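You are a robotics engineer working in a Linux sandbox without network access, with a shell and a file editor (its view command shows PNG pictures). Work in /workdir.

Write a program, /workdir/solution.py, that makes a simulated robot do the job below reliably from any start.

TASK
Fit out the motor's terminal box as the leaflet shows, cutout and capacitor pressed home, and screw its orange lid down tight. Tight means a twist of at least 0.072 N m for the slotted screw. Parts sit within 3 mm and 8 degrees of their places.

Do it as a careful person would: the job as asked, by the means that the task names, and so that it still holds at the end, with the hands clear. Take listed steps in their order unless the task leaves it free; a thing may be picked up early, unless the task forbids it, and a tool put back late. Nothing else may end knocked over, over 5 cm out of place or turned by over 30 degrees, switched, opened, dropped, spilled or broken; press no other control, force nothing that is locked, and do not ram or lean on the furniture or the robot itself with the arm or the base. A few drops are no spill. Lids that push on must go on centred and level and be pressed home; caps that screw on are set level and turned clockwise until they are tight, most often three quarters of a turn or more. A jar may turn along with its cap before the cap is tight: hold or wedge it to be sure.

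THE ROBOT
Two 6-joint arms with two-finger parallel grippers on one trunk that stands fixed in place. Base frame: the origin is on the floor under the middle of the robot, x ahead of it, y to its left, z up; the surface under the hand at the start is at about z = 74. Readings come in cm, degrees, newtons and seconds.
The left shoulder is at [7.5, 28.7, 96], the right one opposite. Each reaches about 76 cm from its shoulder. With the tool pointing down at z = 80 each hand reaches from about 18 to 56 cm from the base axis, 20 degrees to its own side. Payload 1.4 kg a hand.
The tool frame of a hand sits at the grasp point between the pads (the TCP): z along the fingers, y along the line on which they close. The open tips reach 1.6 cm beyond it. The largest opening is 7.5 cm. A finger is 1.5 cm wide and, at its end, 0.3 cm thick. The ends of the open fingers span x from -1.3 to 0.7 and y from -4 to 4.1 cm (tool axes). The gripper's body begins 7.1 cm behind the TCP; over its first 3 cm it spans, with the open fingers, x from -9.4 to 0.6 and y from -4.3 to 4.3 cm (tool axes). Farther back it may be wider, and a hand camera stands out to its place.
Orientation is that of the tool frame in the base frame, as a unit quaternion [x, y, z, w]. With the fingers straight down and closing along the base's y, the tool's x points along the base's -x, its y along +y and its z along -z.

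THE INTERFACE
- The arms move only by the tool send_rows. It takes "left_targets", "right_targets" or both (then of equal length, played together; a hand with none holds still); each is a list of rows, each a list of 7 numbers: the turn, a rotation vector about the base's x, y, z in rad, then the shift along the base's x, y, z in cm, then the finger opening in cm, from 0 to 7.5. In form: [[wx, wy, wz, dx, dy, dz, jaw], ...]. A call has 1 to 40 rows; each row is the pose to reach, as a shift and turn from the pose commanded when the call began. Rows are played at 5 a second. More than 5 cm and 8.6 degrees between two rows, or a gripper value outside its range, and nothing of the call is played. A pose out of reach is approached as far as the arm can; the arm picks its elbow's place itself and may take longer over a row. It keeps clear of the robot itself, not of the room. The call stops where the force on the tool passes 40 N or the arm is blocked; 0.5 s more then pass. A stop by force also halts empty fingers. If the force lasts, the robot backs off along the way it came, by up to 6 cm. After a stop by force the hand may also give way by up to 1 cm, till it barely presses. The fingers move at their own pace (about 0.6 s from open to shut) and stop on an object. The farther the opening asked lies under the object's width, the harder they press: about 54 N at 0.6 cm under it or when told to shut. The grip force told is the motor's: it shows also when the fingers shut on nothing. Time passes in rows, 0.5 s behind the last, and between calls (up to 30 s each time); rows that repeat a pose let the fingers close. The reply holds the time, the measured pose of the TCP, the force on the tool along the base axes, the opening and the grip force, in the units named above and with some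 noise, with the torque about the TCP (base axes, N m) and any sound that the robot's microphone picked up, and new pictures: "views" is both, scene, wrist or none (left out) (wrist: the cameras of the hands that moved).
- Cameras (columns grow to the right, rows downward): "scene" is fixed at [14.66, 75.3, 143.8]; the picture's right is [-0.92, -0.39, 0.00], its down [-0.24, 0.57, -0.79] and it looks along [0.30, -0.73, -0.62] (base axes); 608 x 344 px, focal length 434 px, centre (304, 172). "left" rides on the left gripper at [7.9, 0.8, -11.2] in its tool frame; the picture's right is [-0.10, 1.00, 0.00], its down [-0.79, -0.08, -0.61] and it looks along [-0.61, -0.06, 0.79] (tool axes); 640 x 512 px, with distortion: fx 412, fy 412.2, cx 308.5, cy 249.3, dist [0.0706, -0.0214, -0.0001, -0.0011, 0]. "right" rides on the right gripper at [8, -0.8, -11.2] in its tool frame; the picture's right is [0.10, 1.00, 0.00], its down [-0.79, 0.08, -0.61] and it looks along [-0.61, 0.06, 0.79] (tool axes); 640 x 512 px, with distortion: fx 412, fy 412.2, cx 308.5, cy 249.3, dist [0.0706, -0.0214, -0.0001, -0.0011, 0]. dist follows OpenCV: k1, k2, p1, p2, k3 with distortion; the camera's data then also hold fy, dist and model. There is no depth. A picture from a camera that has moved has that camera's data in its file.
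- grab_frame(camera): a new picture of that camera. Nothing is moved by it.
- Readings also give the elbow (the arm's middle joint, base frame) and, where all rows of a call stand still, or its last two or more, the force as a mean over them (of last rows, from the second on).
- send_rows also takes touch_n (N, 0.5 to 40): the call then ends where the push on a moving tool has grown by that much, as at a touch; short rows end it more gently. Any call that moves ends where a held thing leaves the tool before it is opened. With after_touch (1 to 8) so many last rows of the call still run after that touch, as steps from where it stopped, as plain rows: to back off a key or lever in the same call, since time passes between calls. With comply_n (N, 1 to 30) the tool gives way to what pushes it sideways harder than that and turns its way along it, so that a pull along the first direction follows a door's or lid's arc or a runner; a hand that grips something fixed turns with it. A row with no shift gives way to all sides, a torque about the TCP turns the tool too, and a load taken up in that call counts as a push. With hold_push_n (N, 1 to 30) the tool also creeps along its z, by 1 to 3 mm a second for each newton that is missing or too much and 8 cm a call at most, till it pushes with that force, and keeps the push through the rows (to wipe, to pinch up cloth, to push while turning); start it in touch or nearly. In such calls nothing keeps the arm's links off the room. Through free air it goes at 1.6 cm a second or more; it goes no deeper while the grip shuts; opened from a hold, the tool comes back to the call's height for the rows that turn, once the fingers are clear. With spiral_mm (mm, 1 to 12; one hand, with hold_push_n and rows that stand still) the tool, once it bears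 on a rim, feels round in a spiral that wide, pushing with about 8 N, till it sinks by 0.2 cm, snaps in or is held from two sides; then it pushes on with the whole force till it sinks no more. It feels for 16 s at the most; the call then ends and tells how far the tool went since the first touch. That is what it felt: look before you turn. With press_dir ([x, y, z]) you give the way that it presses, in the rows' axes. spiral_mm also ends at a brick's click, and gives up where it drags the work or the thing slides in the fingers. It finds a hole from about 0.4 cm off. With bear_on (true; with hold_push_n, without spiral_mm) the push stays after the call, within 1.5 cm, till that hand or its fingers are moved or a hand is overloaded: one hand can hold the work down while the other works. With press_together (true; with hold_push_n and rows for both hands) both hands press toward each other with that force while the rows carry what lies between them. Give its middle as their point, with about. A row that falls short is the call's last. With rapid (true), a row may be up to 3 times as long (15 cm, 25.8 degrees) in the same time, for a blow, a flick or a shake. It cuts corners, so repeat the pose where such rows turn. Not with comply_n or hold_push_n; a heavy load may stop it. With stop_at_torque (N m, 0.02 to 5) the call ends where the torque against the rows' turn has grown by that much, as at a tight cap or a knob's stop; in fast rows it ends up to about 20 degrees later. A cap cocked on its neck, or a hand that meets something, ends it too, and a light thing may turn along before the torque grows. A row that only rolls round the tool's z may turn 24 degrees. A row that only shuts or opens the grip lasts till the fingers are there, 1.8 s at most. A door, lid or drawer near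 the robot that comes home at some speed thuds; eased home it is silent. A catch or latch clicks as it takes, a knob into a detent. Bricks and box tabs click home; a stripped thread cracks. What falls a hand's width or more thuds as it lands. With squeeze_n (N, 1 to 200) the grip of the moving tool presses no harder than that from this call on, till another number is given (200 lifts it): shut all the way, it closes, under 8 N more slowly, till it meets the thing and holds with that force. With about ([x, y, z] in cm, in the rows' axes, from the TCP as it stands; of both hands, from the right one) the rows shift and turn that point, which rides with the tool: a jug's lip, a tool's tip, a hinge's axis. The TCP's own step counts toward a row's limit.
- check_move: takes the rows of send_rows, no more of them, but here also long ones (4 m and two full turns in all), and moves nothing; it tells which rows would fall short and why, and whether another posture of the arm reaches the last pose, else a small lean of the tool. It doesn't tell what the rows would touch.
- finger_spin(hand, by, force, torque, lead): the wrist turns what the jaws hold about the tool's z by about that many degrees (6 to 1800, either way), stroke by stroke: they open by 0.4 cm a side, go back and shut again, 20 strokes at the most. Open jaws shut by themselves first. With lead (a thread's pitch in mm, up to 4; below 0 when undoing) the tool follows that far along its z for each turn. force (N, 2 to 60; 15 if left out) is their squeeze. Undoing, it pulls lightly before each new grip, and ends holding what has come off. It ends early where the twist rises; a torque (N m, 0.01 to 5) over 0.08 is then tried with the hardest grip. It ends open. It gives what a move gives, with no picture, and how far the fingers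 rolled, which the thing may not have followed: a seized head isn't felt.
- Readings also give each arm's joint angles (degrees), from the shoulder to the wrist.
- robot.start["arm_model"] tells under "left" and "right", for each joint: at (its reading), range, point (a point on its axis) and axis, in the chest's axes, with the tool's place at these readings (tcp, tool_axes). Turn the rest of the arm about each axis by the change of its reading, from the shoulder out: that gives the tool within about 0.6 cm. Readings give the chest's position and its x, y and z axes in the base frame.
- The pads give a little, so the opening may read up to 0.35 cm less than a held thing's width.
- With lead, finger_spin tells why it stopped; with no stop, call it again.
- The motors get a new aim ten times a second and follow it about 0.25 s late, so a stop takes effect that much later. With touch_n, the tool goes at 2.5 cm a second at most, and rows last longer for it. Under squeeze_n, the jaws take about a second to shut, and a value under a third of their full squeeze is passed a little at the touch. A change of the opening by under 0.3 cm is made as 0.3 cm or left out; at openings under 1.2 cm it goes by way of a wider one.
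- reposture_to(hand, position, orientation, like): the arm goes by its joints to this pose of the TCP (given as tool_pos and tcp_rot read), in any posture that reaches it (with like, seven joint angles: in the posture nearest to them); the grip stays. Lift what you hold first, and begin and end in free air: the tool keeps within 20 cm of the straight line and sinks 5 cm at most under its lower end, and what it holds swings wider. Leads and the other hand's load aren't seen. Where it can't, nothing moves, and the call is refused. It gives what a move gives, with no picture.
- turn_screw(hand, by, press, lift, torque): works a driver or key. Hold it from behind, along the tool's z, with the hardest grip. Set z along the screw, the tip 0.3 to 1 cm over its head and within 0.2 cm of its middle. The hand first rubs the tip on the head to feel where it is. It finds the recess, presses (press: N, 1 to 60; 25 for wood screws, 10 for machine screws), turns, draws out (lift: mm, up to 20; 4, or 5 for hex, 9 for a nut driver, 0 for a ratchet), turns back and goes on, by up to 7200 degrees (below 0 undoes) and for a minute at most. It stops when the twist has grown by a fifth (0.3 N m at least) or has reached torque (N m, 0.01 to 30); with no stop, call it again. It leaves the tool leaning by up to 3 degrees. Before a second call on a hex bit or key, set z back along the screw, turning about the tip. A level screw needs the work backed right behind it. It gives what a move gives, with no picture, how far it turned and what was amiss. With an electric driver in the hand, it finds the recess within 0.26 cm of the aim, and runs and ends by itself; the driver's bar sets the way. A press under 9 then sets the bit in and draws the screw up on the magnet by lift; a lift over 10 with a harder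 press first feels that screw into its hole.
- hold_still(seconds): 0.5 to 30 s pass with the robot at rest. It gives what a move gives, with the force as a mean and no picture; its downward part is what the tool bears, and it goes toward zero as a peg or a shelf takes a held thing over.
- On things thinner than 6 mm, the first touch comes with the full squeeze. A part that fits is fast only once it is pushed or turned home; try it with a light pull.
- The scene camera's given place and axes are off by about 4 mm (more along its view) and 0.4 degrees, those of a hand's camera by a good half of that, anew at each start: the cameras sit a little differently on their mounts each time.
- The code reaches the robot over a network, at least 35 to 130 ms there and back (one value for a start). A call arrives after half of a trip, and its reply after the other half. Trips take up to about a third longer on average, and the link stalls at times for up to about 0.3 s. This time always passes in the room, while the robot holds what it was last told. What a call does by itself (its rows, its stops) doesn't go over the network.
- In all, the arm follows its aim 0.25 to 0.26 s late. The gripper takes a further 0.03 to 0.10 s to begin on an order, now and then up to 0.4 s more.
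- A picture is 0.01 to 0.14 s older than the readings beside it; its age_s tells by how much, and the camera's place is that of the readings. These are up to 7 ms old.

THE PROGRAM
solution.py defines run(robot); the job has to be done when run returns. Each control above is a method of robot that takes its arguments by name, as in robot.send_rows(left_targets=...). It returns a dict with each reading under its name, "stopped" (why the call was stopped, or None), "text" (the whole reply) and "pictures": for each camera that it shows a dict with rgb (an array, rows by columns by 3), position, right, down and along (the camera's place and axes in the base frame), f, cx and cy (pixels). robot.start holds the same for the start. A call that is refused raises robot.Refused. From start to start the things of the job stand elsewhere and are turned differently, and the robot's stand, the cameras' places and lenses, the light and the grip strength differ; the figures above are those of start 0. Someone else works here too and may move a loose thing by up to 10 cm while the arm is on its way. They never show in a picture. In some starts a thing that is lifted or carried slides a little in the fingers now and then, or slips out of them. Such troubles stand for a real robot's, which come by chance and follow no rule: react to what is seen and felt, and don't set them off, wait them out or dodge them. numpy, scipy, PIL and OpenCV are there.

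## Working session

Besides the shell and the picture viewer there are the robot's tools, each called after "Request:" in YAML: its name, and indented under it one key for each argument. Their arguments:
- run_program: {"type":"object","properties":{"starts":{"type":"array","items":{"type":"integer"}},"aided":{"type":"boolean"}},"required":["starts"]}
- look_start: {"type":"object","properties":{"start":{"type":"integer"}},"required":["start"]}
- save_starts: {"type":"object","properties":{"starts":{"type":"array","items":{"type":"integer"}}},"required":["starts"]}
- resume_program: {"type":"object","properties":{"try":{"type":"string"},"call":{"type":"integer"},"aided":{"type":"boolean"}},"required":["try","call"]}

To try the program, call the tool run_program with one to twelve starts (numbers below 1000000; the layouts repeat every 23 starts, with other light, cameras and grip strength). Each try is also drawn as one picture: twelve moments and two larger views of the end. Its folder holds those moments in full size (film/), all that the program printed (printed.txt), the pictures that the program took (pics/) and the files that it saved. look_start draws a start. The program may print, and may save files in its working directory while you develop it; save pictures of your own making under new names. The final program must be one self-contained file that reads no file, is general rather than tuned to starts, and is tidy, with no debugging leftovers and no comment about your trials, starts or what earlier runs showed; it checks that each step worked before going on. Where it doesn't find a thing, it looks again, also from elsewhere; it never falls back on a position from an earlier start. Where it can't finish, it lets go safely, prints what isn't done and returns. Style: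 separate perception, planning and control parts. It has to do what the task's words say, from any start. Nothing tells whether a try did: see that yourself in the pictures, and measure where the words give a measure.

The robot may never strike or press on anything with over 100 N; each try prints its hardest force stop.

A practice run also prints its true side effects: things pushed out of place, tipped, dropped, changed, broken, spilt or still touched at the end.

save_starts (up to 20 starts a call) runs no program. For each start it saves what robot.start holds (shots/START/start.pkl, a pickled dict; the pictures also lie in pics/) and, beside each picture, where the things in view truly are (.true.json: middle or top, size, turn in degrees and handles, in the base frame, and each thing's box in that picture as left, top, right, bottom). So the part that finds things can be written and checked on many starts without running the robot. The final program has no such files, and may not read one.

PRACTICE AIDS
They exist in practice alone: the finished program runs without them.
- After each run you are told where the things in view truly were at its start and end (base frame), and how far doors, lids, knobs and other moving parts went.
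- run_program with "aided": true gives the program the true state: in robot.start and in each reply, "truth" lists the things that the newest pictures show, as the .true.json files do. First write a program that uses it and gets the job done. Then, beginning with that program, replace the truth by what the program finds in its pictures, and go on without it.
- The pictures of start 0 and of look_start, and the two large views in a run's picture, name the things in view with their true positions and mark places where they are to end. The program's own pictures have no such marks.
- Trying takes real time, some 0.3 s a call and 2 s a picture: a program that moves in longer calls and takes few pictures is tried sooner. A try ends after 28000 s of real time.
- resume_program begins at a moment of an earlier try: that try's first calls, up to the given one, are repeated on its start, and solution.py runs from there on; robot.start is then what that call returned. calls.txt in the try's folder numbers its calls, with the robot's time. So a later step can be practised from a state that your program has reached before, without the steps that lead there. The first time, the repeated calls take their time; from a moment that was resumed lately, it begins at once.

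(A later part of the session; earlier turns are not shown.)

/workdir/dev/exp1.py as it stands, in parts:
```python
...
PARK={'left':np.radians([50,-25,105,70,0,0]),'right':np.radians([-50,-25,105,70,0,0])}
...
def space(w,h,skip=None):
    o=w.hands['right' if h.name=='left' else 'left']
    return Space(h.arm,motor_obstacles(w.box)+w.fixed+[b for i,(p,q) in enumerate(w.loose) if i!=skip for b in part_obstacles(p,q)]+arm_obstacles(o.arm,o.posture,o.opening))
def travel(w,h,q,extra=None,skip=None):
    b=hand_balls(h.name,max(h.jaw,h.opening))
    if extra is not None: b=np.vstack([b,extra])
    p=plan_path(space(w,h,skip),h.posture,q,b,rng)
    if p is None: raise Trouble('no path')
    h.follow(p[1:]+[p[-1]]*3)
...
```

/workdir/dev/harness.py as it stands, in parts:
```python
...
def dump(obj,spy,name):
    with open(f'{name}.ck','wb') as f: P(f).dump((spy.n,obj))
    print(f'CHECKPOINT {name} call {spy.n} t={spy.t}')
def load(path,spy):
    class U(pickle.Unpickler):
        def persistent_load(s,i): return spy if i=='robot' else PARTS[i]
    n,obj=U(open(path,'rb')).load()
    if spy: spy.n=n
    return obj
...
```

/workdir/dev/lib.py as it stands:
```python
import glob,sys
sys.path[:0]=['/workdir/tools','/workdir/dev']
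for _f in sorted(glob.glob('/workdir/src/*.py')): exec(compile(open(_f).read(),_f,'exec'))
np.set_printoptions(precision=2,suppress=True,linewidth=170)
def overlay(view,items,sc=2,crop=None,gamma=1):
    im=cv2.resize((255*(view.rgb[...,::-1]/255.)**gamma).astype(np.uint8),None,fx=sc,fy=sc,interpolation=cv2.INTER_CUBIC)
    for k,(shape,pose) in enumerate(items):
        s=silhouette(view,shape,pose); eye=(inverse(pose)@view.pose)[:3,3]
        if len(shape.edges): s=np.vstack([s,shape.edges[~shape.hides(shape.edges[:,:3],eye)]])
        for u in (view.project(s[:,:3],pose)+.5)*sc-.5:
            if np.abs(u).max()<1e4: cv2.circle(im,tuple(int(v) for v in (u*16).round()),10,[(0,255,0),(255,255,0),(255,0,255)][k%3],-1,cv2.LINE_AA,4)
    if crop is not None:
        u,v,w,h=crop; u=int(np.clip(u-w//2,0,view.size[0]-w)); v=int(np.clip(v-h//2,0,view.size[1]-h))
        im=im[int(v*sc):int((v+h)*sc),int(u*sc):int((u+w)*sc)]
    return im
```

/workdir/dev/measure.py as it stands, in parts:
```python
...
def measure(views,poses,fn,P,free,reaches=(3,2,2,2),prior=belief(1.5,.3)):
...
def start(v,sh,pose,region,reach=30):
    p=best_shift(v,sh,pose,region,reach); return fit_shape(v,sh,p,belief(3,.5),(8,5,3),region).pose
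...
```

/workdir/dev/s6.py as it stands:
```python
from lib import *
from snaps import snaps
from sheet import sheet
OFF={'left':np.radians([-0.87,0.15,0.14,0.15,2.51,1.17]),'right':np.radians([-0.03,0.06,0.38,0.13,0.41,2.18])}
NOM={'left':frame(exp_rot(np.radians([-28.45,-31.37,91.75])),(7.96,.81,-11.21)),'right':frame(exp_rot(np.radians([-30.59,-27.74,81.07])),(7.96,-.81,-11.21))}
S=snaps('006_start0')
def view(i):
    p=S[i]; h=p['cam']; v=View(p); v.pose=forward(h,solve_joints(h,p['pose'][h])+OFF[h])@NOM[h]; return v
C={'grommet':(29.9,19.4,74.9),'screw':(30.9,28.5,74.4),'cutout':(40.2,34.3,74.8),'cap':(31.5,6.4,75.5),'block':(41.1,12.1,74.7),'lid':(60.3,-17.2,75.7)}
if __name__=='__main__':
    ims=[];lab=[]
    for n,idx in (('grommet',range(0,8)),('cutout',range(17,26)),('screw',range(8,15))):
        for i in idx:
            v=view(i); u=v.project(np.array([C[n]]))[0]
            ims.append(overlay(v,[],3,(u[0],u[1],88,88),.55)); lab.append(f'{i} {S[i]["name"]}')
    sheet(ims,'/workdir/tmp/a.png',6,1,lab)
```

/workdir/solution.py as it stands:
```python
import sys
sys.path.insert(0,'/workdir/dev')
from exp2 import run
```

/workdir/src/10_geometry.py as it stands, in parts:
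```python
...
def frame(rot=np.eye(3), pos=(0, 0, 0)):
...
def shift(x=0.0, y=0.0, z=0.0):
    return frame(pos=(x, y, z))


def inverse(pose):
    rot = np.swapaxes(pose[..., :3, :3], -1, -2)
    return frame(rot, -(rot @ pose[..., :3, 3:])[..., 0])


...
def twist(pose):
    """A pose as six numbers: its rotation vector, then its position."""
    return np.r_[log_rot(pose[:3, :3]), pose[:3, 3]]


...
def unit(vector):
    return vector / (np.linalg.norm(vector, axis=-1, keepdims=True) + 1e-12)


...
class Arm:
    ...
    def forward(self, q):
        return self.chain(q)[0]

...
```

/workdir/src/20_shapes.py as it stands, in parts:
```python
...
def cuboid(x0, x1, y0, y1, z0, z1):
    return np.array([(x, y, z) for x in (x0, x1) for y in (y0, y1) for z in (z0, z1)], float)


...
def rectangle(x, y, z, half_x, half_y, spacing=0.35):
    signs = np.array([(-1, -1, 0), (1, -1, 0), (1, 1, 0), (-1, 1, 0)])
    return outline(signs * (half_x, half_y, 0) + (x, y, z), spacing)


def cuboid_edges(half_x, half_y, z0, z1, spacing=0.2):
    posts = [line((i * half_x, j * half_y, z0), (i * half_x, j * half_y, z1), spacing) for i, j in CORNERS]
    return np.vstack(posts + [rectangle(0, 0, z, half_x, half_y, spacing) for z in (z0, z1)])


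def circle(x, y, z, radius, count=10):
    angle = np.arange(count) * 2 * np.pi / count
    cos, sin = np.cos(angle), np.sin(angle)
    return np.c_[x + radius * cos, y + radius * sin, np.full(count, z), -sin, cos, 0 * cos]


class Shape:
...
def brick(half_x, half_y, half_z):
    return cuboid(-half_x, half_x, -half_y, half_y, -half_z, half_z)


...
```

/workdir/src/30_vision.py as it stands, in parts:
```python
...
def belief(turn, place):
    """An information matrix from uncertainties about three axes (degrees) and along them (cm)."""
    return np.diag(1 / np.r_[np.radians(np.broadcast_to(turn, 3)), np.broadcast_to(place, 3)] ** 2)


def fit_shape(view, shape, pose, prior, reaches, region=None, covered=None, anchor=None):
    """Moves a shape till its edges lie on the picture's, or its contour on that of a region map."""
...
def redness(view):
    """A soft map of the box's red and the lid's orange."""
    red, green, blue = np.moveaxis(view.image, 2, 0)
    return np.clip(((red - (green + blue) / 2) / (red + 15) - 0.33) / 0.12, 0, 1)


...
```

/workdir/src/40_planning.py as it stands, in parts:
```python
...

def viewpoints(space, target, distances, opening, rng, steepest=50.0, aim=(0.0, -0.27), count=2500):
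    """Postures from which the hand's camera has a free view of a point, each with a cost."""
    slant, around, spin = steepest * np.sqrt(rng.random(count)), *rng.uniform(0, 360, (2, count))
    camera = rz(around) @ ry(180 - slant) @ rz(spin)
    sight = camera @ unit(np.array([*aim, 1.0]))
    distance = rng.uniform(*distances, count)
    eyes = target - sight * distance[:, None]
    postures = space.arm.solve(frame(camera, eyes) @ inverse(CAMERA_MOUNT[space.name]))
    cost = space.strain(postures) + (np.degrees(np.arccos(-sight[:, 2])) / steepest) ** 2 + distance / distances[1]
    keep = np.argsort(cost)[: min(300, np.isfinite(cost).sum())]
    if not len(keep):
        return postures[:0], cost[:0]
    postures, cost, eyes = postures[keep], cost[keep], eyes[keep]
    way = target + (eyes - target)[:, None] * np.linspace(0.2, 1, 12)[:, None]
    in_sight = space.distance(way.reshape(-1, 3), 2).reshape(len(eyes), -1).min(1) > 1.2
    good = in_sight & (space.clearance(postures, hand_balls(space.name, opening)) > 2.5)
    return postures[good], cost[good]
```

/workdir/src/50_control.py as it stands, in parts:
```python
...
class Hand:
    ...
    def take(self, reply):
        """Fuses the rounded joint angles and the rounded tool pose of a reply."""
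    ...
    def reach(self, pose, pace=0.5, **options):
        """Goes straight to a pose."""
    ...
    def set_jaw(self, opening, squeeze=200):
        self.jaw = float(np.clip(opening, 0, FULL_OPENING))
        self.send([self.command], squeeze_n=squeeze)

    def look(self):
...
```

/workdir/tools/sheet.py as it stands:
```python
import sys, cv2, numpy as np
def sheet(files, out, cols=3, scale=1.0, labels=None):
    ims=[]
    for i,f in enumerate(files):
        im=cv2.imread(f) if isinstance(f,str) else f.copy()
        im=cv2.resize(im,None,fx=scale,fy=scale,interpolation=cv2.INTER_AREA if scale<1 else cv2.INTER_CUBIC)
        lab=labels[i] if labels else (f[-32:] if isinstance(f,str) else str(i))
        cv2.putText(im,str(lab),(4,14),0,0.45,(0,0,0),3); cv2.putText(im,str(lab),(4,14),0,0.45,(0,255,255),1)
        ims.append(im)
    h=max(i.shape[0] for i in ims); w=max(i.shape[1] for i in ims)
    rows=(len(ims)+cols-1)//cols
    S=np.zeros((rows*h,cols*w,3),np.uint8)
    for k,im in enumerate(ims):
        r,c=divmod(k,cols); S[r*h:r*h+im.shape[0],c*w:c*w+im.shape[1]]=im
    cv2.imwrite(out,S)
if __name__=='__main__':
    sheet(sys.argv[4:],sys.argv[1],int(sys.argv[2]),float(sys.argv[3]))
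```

```bash
cd /workdir; cat > dev/exp3.py <<'E'
from exp2 import *
def resume(spy,ck):
    w=load(ck,spy)
    for h in w.hands.values(): h.take(spy.start); h.command=h.read.copy(); h.jaw=min(7.5,h.opening); h.lead=np.zeros(6)
    return w
def snap(w,spy,h,target,dist,name,n=3,steep=60,want=None,out=None):
    Q,c=viewpoints(space(w,h),np.array(target,float),dist,7.5,rng,steep,count=6000,keep=3000)
    if not len(Q): print('none',name); return
    D=unit(np.array(target)-(h.arm.forward(Q)@h.mount)[:,:3,3])
    if want is None:
        pick=[int(c.argmin())]
        for _ in range(n-1): pick.append(int(np.argmax(np.linalg.norm(D[:,None]-D[pick],axis=2).min(1)-.05*c)))
    else: pick=[int(np.argmax(D@unit(np.array(x,float))-.005*c)) for x in want]
    for j in pick:
        travel(w,h,Q[j]); v=h.look(); out.append((name,v,spy.truth)); print(name,D[j])
def run(robot):
    spy=Spy(robot); out=[]
    try:
        w=resume(spy,'/workdir/runs/014_start4/cal.ck'); L,R=w.hands['left'],w.hands['right']; R.jaw=4.5
        i=[k for k,(p,q) in enumerate(w.loose) if p is LID][0]; w.loose[i]=(LID,w.box@shift(0,.7,3))
        c=w.box[:3,3]
        snap(w,spy,L,c+(0,0,3),(20,30),'under',steep=105,want=[(1,-.3,.3),(.3,-1,.3),(.7,-.7,.25)],out=out)
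        p=[q for p,q in w.loose if p is CAPACITOR][0]
        snap(w,spy,L,(p@shift(0,-3,0))[:3,3],(15,19),'cap',steep=80,want=[p[:3,1]-.4*Z,p[:3,1]+.6*p[:3,0]-.6*Z,-p[:3,1]-.4*Z],out=out)
        p=[q for p,q in w.loose if p is BLOCK][0]
        snap(w,spy,L,p[:3,3],(15,19),'block',4,steep=65,out=out)
        travel(w,L,PARK['left'])
        R.reach(shift(z=-3.9)@R.pose); R.set_jaw(7.5); R.reach(shift(z=4)@R.pose); w.loose[i]=(LID,w.box@shift(0,.7,0))
        snap(w,spy,R,c+(0,0,1),(20,26),'lid',5,steep=80,out=out); travel(w,R,PARK['right'])
        snap(w,spy,L,c+(0,0,1),(20,26),'lid',4,steep=80,out=out)
    except Exception: traceback.print_exc()
    for n,v,t in out: v.image=None
    dump((w,out),spy,'views')
E
python3 - <<'E'
s=open('/workdir/src/40_planning.py').read()
s=s.replace("aim=(0.0, -0.27), count=2500)","aim=(0.0, -0.27), count=2500, keep=300)").replace("keep = np.argsort(cost)[: min(300,","keep = np.argsort(cost)[: min(keep,")
open('/workdir/src/40_planning.py','w').write(s)
E
sed -i 's/exp2/exp3/' solution.py
```

```text
(no output)
```

Request:
resume_program:
  try: "015_start4"
  call: 53
  aided: true

```text
start 4: the program ran to its end; ended at 271 s after 58 calls; force stops 0; side effects: none; picture: runs/016_start4/film.png
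truly, at the start (base frame, cm): terminal block middle [35.9, 6.1, 74.7], turned 180.0 degrees; cable grommet middle [33.9, -13.7, 74.9], turned -34.0 degrees; hooded box lid middle [53.6, -30.8, 75.7], turned -82.0 degrees; thermal cutout middle [61.4, 31.4, 74.9], turned 158.0 degrees; run capacitor middle [31.1, 30.4, 75.5], turned -16.0 degrees; slotted screw middle [33.1, -4.5, 74.3], turned -113.0 degrees; slotted screw middle [38.9, -8.4, 74.3], turned -95.0 degrees; slotted screw middle [33.6, -25.1, 74.4], turned 21.0 degrees; slotted screw middle [39.9, -4.0, 74.4], turned 22.0 degrees; open pump motor middle [50.5, -0.9, 81.3], turned -90.0 degrees; flat screwdriver middle [60.0, 23.2, 85.3], turned -86.0 degrees
truly, at the end (base frame, cm): terminal block middle [35.9, 6.1, 74.7], turned 180.0 degrees; cable grommet middle [33.9, -13.7, 74.9], turned -34.0 degrees; hooded box lid middle [50.7, 0.7, 90.1], turned 89.0 degrees; thermal cutout middle [61.4, 31.4, 74.9], turned 158.0 degrees; run capacitor middle [31.1, 30.4, 75.5], turned -16.0 degrees; open pump motor middle [50.5, -0.9, 81.3], turned -90.0 degrees; flat screwdriver middle [60.0, 23.2, 85.3], turned -86.0 degrees; blue wound pole middle [40.1, -45.0, 76.8], turned 0.0 degrees; yellow wound pole middle [40.1, -52.0, 76.8], turned 0.0 degrees; red wound pole middle [40.1, -59.0, 76.8], turned 0.0 degrees; leaflet middle [80.4, -4.3, 87.3], turned -69.0 degrees; blue wound pole middle [47.1, -45.0, 76.8], turned 0.0 degrees; yellow wound pole middle [47.1, -52.0, 76.8], turned 0.0 degrees; red wound pole middle [47.1, -59.0, 76.8], turned 0.0 degrees; cross screwdriver middle [57.7, -45.5, 84.8], turned -107.0 degrees
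under [ 0.71 -0.63 -0.31]
under [ 0.71 -0.63 -0.31]
under [ 0.71 -0.63 -0.31]
cap [-0.67 -0.02 -0.74]
cap [-0.44  0.73 -0.52]
cap [ 0.61 -0.22 -0.76]
block [-0.07 -0.2  -0.98]
block [ 0.59  0.45 -0.67]
block [ 0.67 -0.35 -0.66]
block [-0.07 -0.76 -0.64]
lid [ 0.28  0.08 -0.96]
lid [ 0.94 -0.25 -0.21]
lid [ 0.76  0.44 -0.48]
lid [-0.13  0.65 -0.75]
lid [ 0.54 -0.39 -0.75]
lid [ 0.29  0.14 -0.95]
lid [ 0.84 -0.48 -0.26]
lid [-0.13 -0.63 -0.77]
lid [ 0.84  0.34 -0.42]
CHECKPOINT views call 99 t=271.3
```

```bash
cd /workdir; python3 - <<'E'
import sys; sys.path.insert(0,'dev')
from harness import *
from sheet import sheet
w,out=load('runs/016_start4/views.ck',None)
ims=[];lab=[]
for k in (0,3,4,5,6,7,8,10,11,12,13,16):
    n,v,t=out[k]; ims.append(overlay(v,[],1.25,(310,150,420,300),.8) if n in('under','lid') else overlay(v,[],2.5,(310,140,210,150),.8)); lab.append(f'{k} {n}')
sheet(ims,'tmp/a.png',3,1,lab)
E
```

```text
(no output)
```

View /workdir/tmp/a.png

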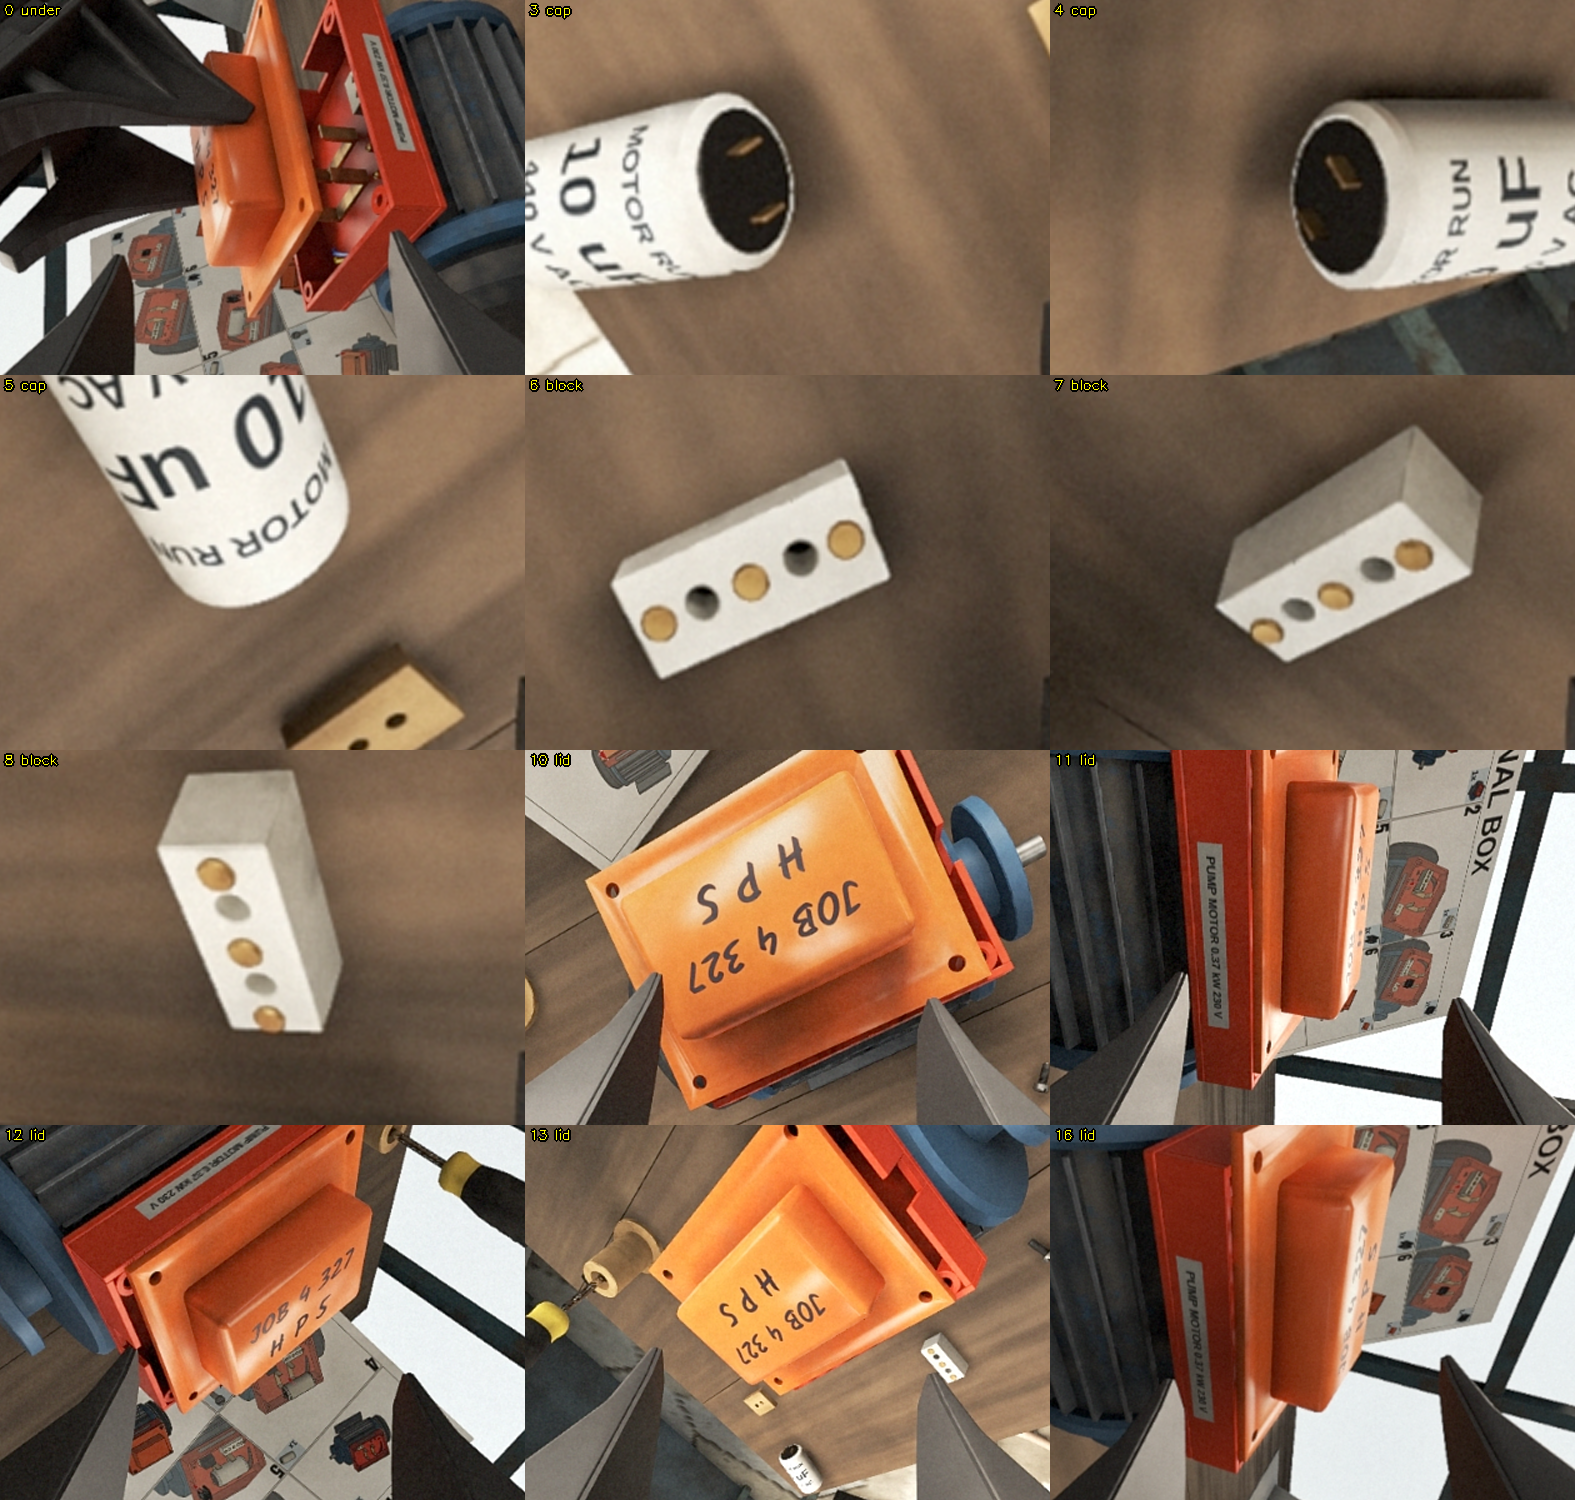

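```bash
cd /workdir; cat > /tmp/t.py <<'E'
import sys; sys.path.insert(0,'/workdir/dev')
from harness import *
import measure as M
from sheet import sheet
w,out=load('/workdir/runs/016_start4/views.ck',None)
for n,v,t in out: v.image=cv2.GaussianBlur(v.rgb.astype(np.float32),(0,0),.7)
def lid(a,b,t,ha,hb,h,c,ex,ey,r):
    ring=lambda i,z:[(sx*(ha-i-k*c*.6),sy*(hb-i-(1-k)*c*.6),z) for sx,sy in CORNERS for k in(0,1)]
    hood=np.array(ring(0,t)+ring(0,h-c*.6)+ring(c*.6,h))
    return Shape([cuboid(-a,a,-b,b,0,t),hood],[rectangle(0,0,t,a,b)]+[circle(i*ex,j*ey,t,r,12) for i,j in CORNERS],.3)
P=dict(a=5.2,b=6.4,t=.35,ha=2.85,hb=4.3,h=3.0,c=.3,ex=4.3,ey=5.5,r=.28)
views=[out[k][1] for k in (10,12,13,14,15,17,18)]
poses=[]
for v in views:
    r,g,b=np.moveaxis(v.image,2,0); org=redness(v)*np.clip((g/(r+10)-.3)/.1,0,1)
    p=w.box@frame(rz(-1)@ry(-2.2),(.2,.7,.2)); sh=lid(**P)
    p=fit_shape(v,sh,p,belief(2,.5),(14,10,6,4),org.astype(np.float32)).pose; poses.append(fit_shape(v,sh,p,belief(2,.5),(5,4,3)).pose)
P,poses=M.measure(views,poses,lid,P,['t','ha','hb','h','c','ex','ey','r'],(4,3,3,2,2,2))
ims=[overlay(v,[(lid(**P),p)],1.25,(310,150,420,300),.8) for v,p in zip(views,poses)][:6]
for p in poses: print(twist(inverse(w.box)@p))
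def block(a,b,h,e,r,s,q):
    return Shape([brick(b,a,h)],[cuboid_edges(b-.02,a-.02,-h+.02,h-.02,.15)]+[circle(0,k*e,h,r,10) for k in(-1,1)]+[circle(0,k*s,h+.03,q,10) for k in(-1,0,1)],.12)
P=dict(a=1.9,b=.8,h=.75,e=.8,r=.27,s=1.52,q=.28); p0=[q for p,q in w.loose if p is BLOCK][0]
views=[out[k][1] for k in (6,7,8,9)]; poses=[M.start(v,block(**P),p0,np.clip((v.image.min(2)-90)/30,0,1)) for v in views]
P,poses=M.measure(views,poses,block,P,['b','h','e','r','s','q'])
for p in poses: print(twist(inverse(p0)@p))
ims+=[overlay(v,[(block(**P),p)],2.5,(310,140,210,150),.8) for v,p in zip(views,poses)][:3]
sheet(ims,'/workdir/tmp/a.png',3,1,['']*9)
E
python3 /tmp/t.py
```

```text
{'a': 5.2, 'b': 6.4, 't': np.float64(0.355), 'ha': np.float64(2.833), 'hb': np.float64(4.448), 'h': np.float64(2.948), 'c': np.float64(0.124), 'ex': np.float64(4.291), 'ey': np.float64(5.491), 'r': np.float64(0.289)} sd [0.01 0.02 0.02 0.03 0.06 0.01 0.01 0.01] share [1.   0.73 0.93 0.88 0.88 0.92 0.63]
[-0.   -0.03 -0.02  0.22  0.84  0.46]
[ 0.01 -0.02 -0.01  0.71  0.69  0.14]
[ 0.   -0.04 -0.02  0.26  0.8   0.32]
[-0.   -0.03 -0.02  0.14  0.9   0.55]
[ 0.05 -0.04 -0.02  0.02  0.7   0.15]
[-0.   -0.04 -0.02  0.25  0.8   0.22]
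[ 0.01 -0.01 -0.01  0.48  0.72  0.31]
{'a': 1.9, 'b': np.float64(0.807), 'h': np.float64(0.759), 'e': np.float64(0.794), 'r': np.float64(0.25), 's': np.float64(1.503), 'q': np.float64(0.275)} sd [0.   0.   0.01 0.01 0.01 0.01] share [0.99 0.94 0.93 0.85]
[ 0.02 -0.01 -0.   -0.12 -0.58  0.14]
[ 0.01  0.02 -0.01 -0.35 -0.28 -0.04]
[ 0.01 -0.01  0.01 -0.1  -0.29 -0.  ]
[-0.01  0.07 -0.01 -0.   -0.57  0.11]
```

View /workdir/tmp/a.png

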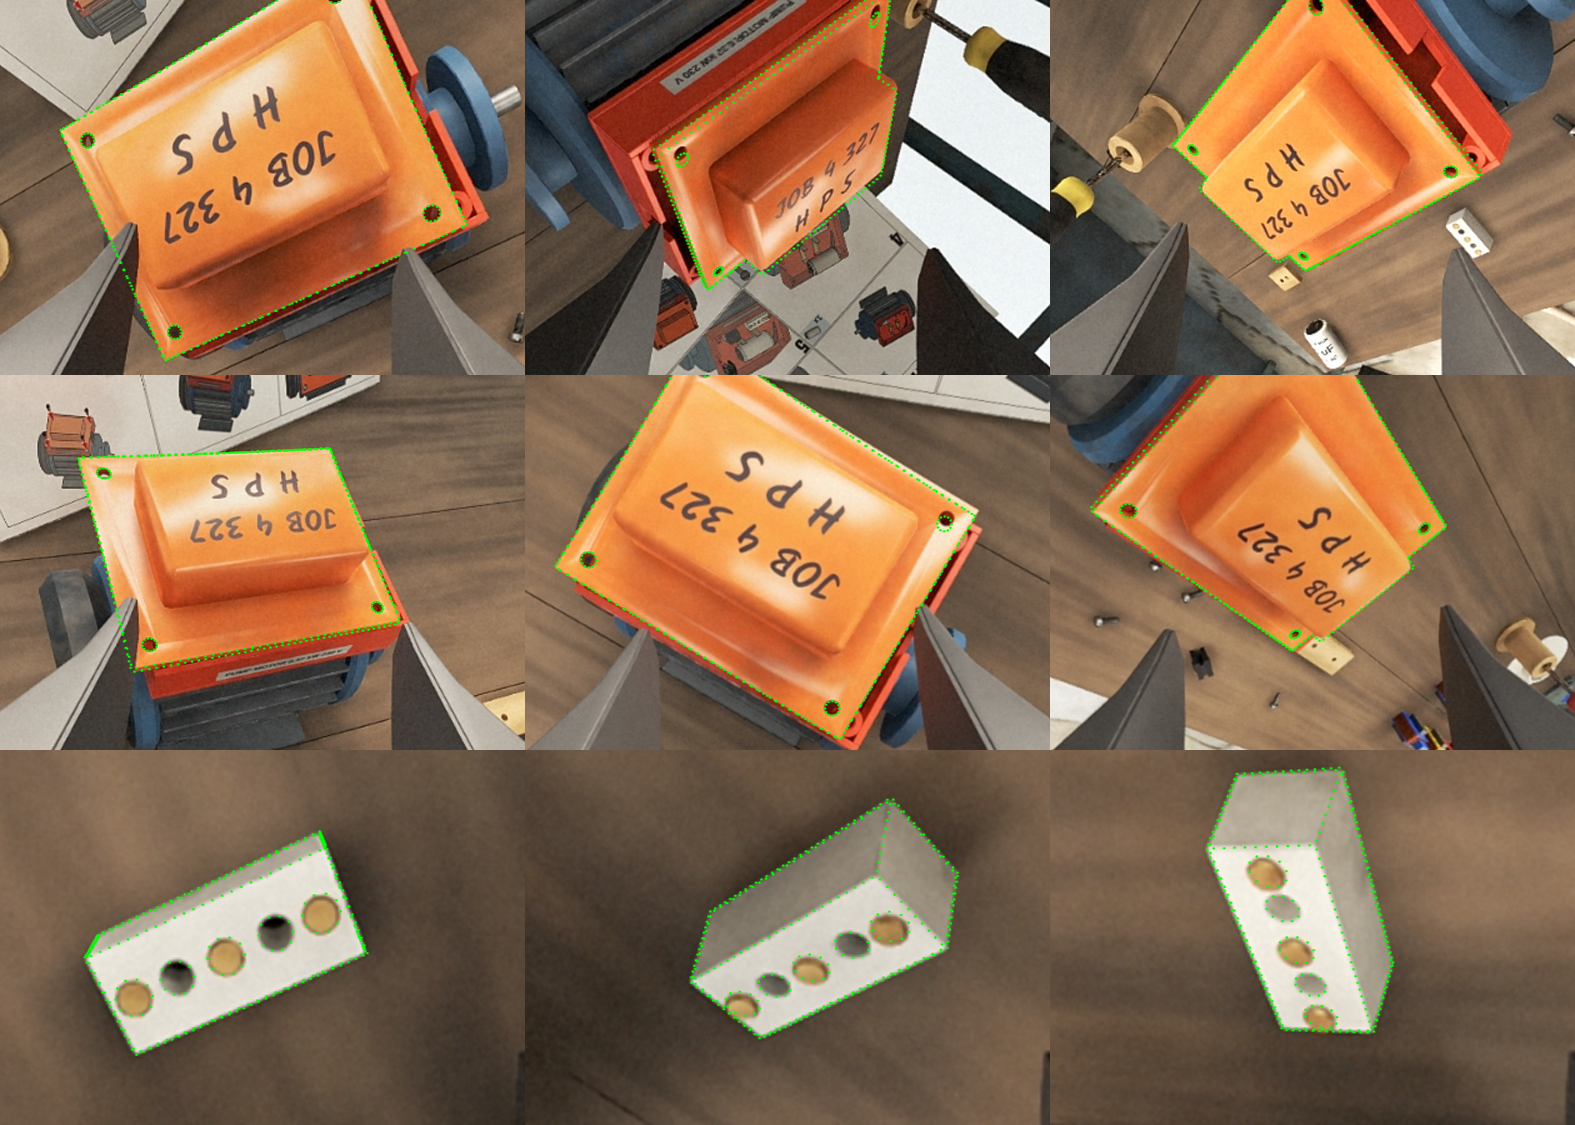

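```bash
cd /workdir; ls; wc -l src/*.py dev/*.py; cat solution.py
```

```text
dev
pics
runs
shots
solution.py
src
start0
tmp
tools
  170 src/10_geometry.py
  164 src/20_shapes.py
   45 src/25_parts.py
  187 src/30_vision.py
   57 src/35_finding.py
  332 src/40_planning.py
  103 src/50_control.py
   37 dev/akin.py
   25 dev/boxobs.py
   21 dev/caldbg.py
   73 dev/edge.py
   34 dev/errfit.py
   20 dev/errfit2.py
   70 dev/ex.py
   47 dev/exp1.py
   50 dev/exp2.py
   33 dev/exp3.py
   70 dev/fingerfit.py
   40 dev/fitbox.py
   45 dev/harness.py
   40 dev/kin.py
   15 dev/lib.py
   76 dev/measure.py
   15 dev/mounts.py
   41 dev/plantest.py
   16 dev/s6.py
   30 dev/vis0.py
 1856 total
import sys
sys.path.insert(0,'/workdir/dev')
from exp3 import run
```

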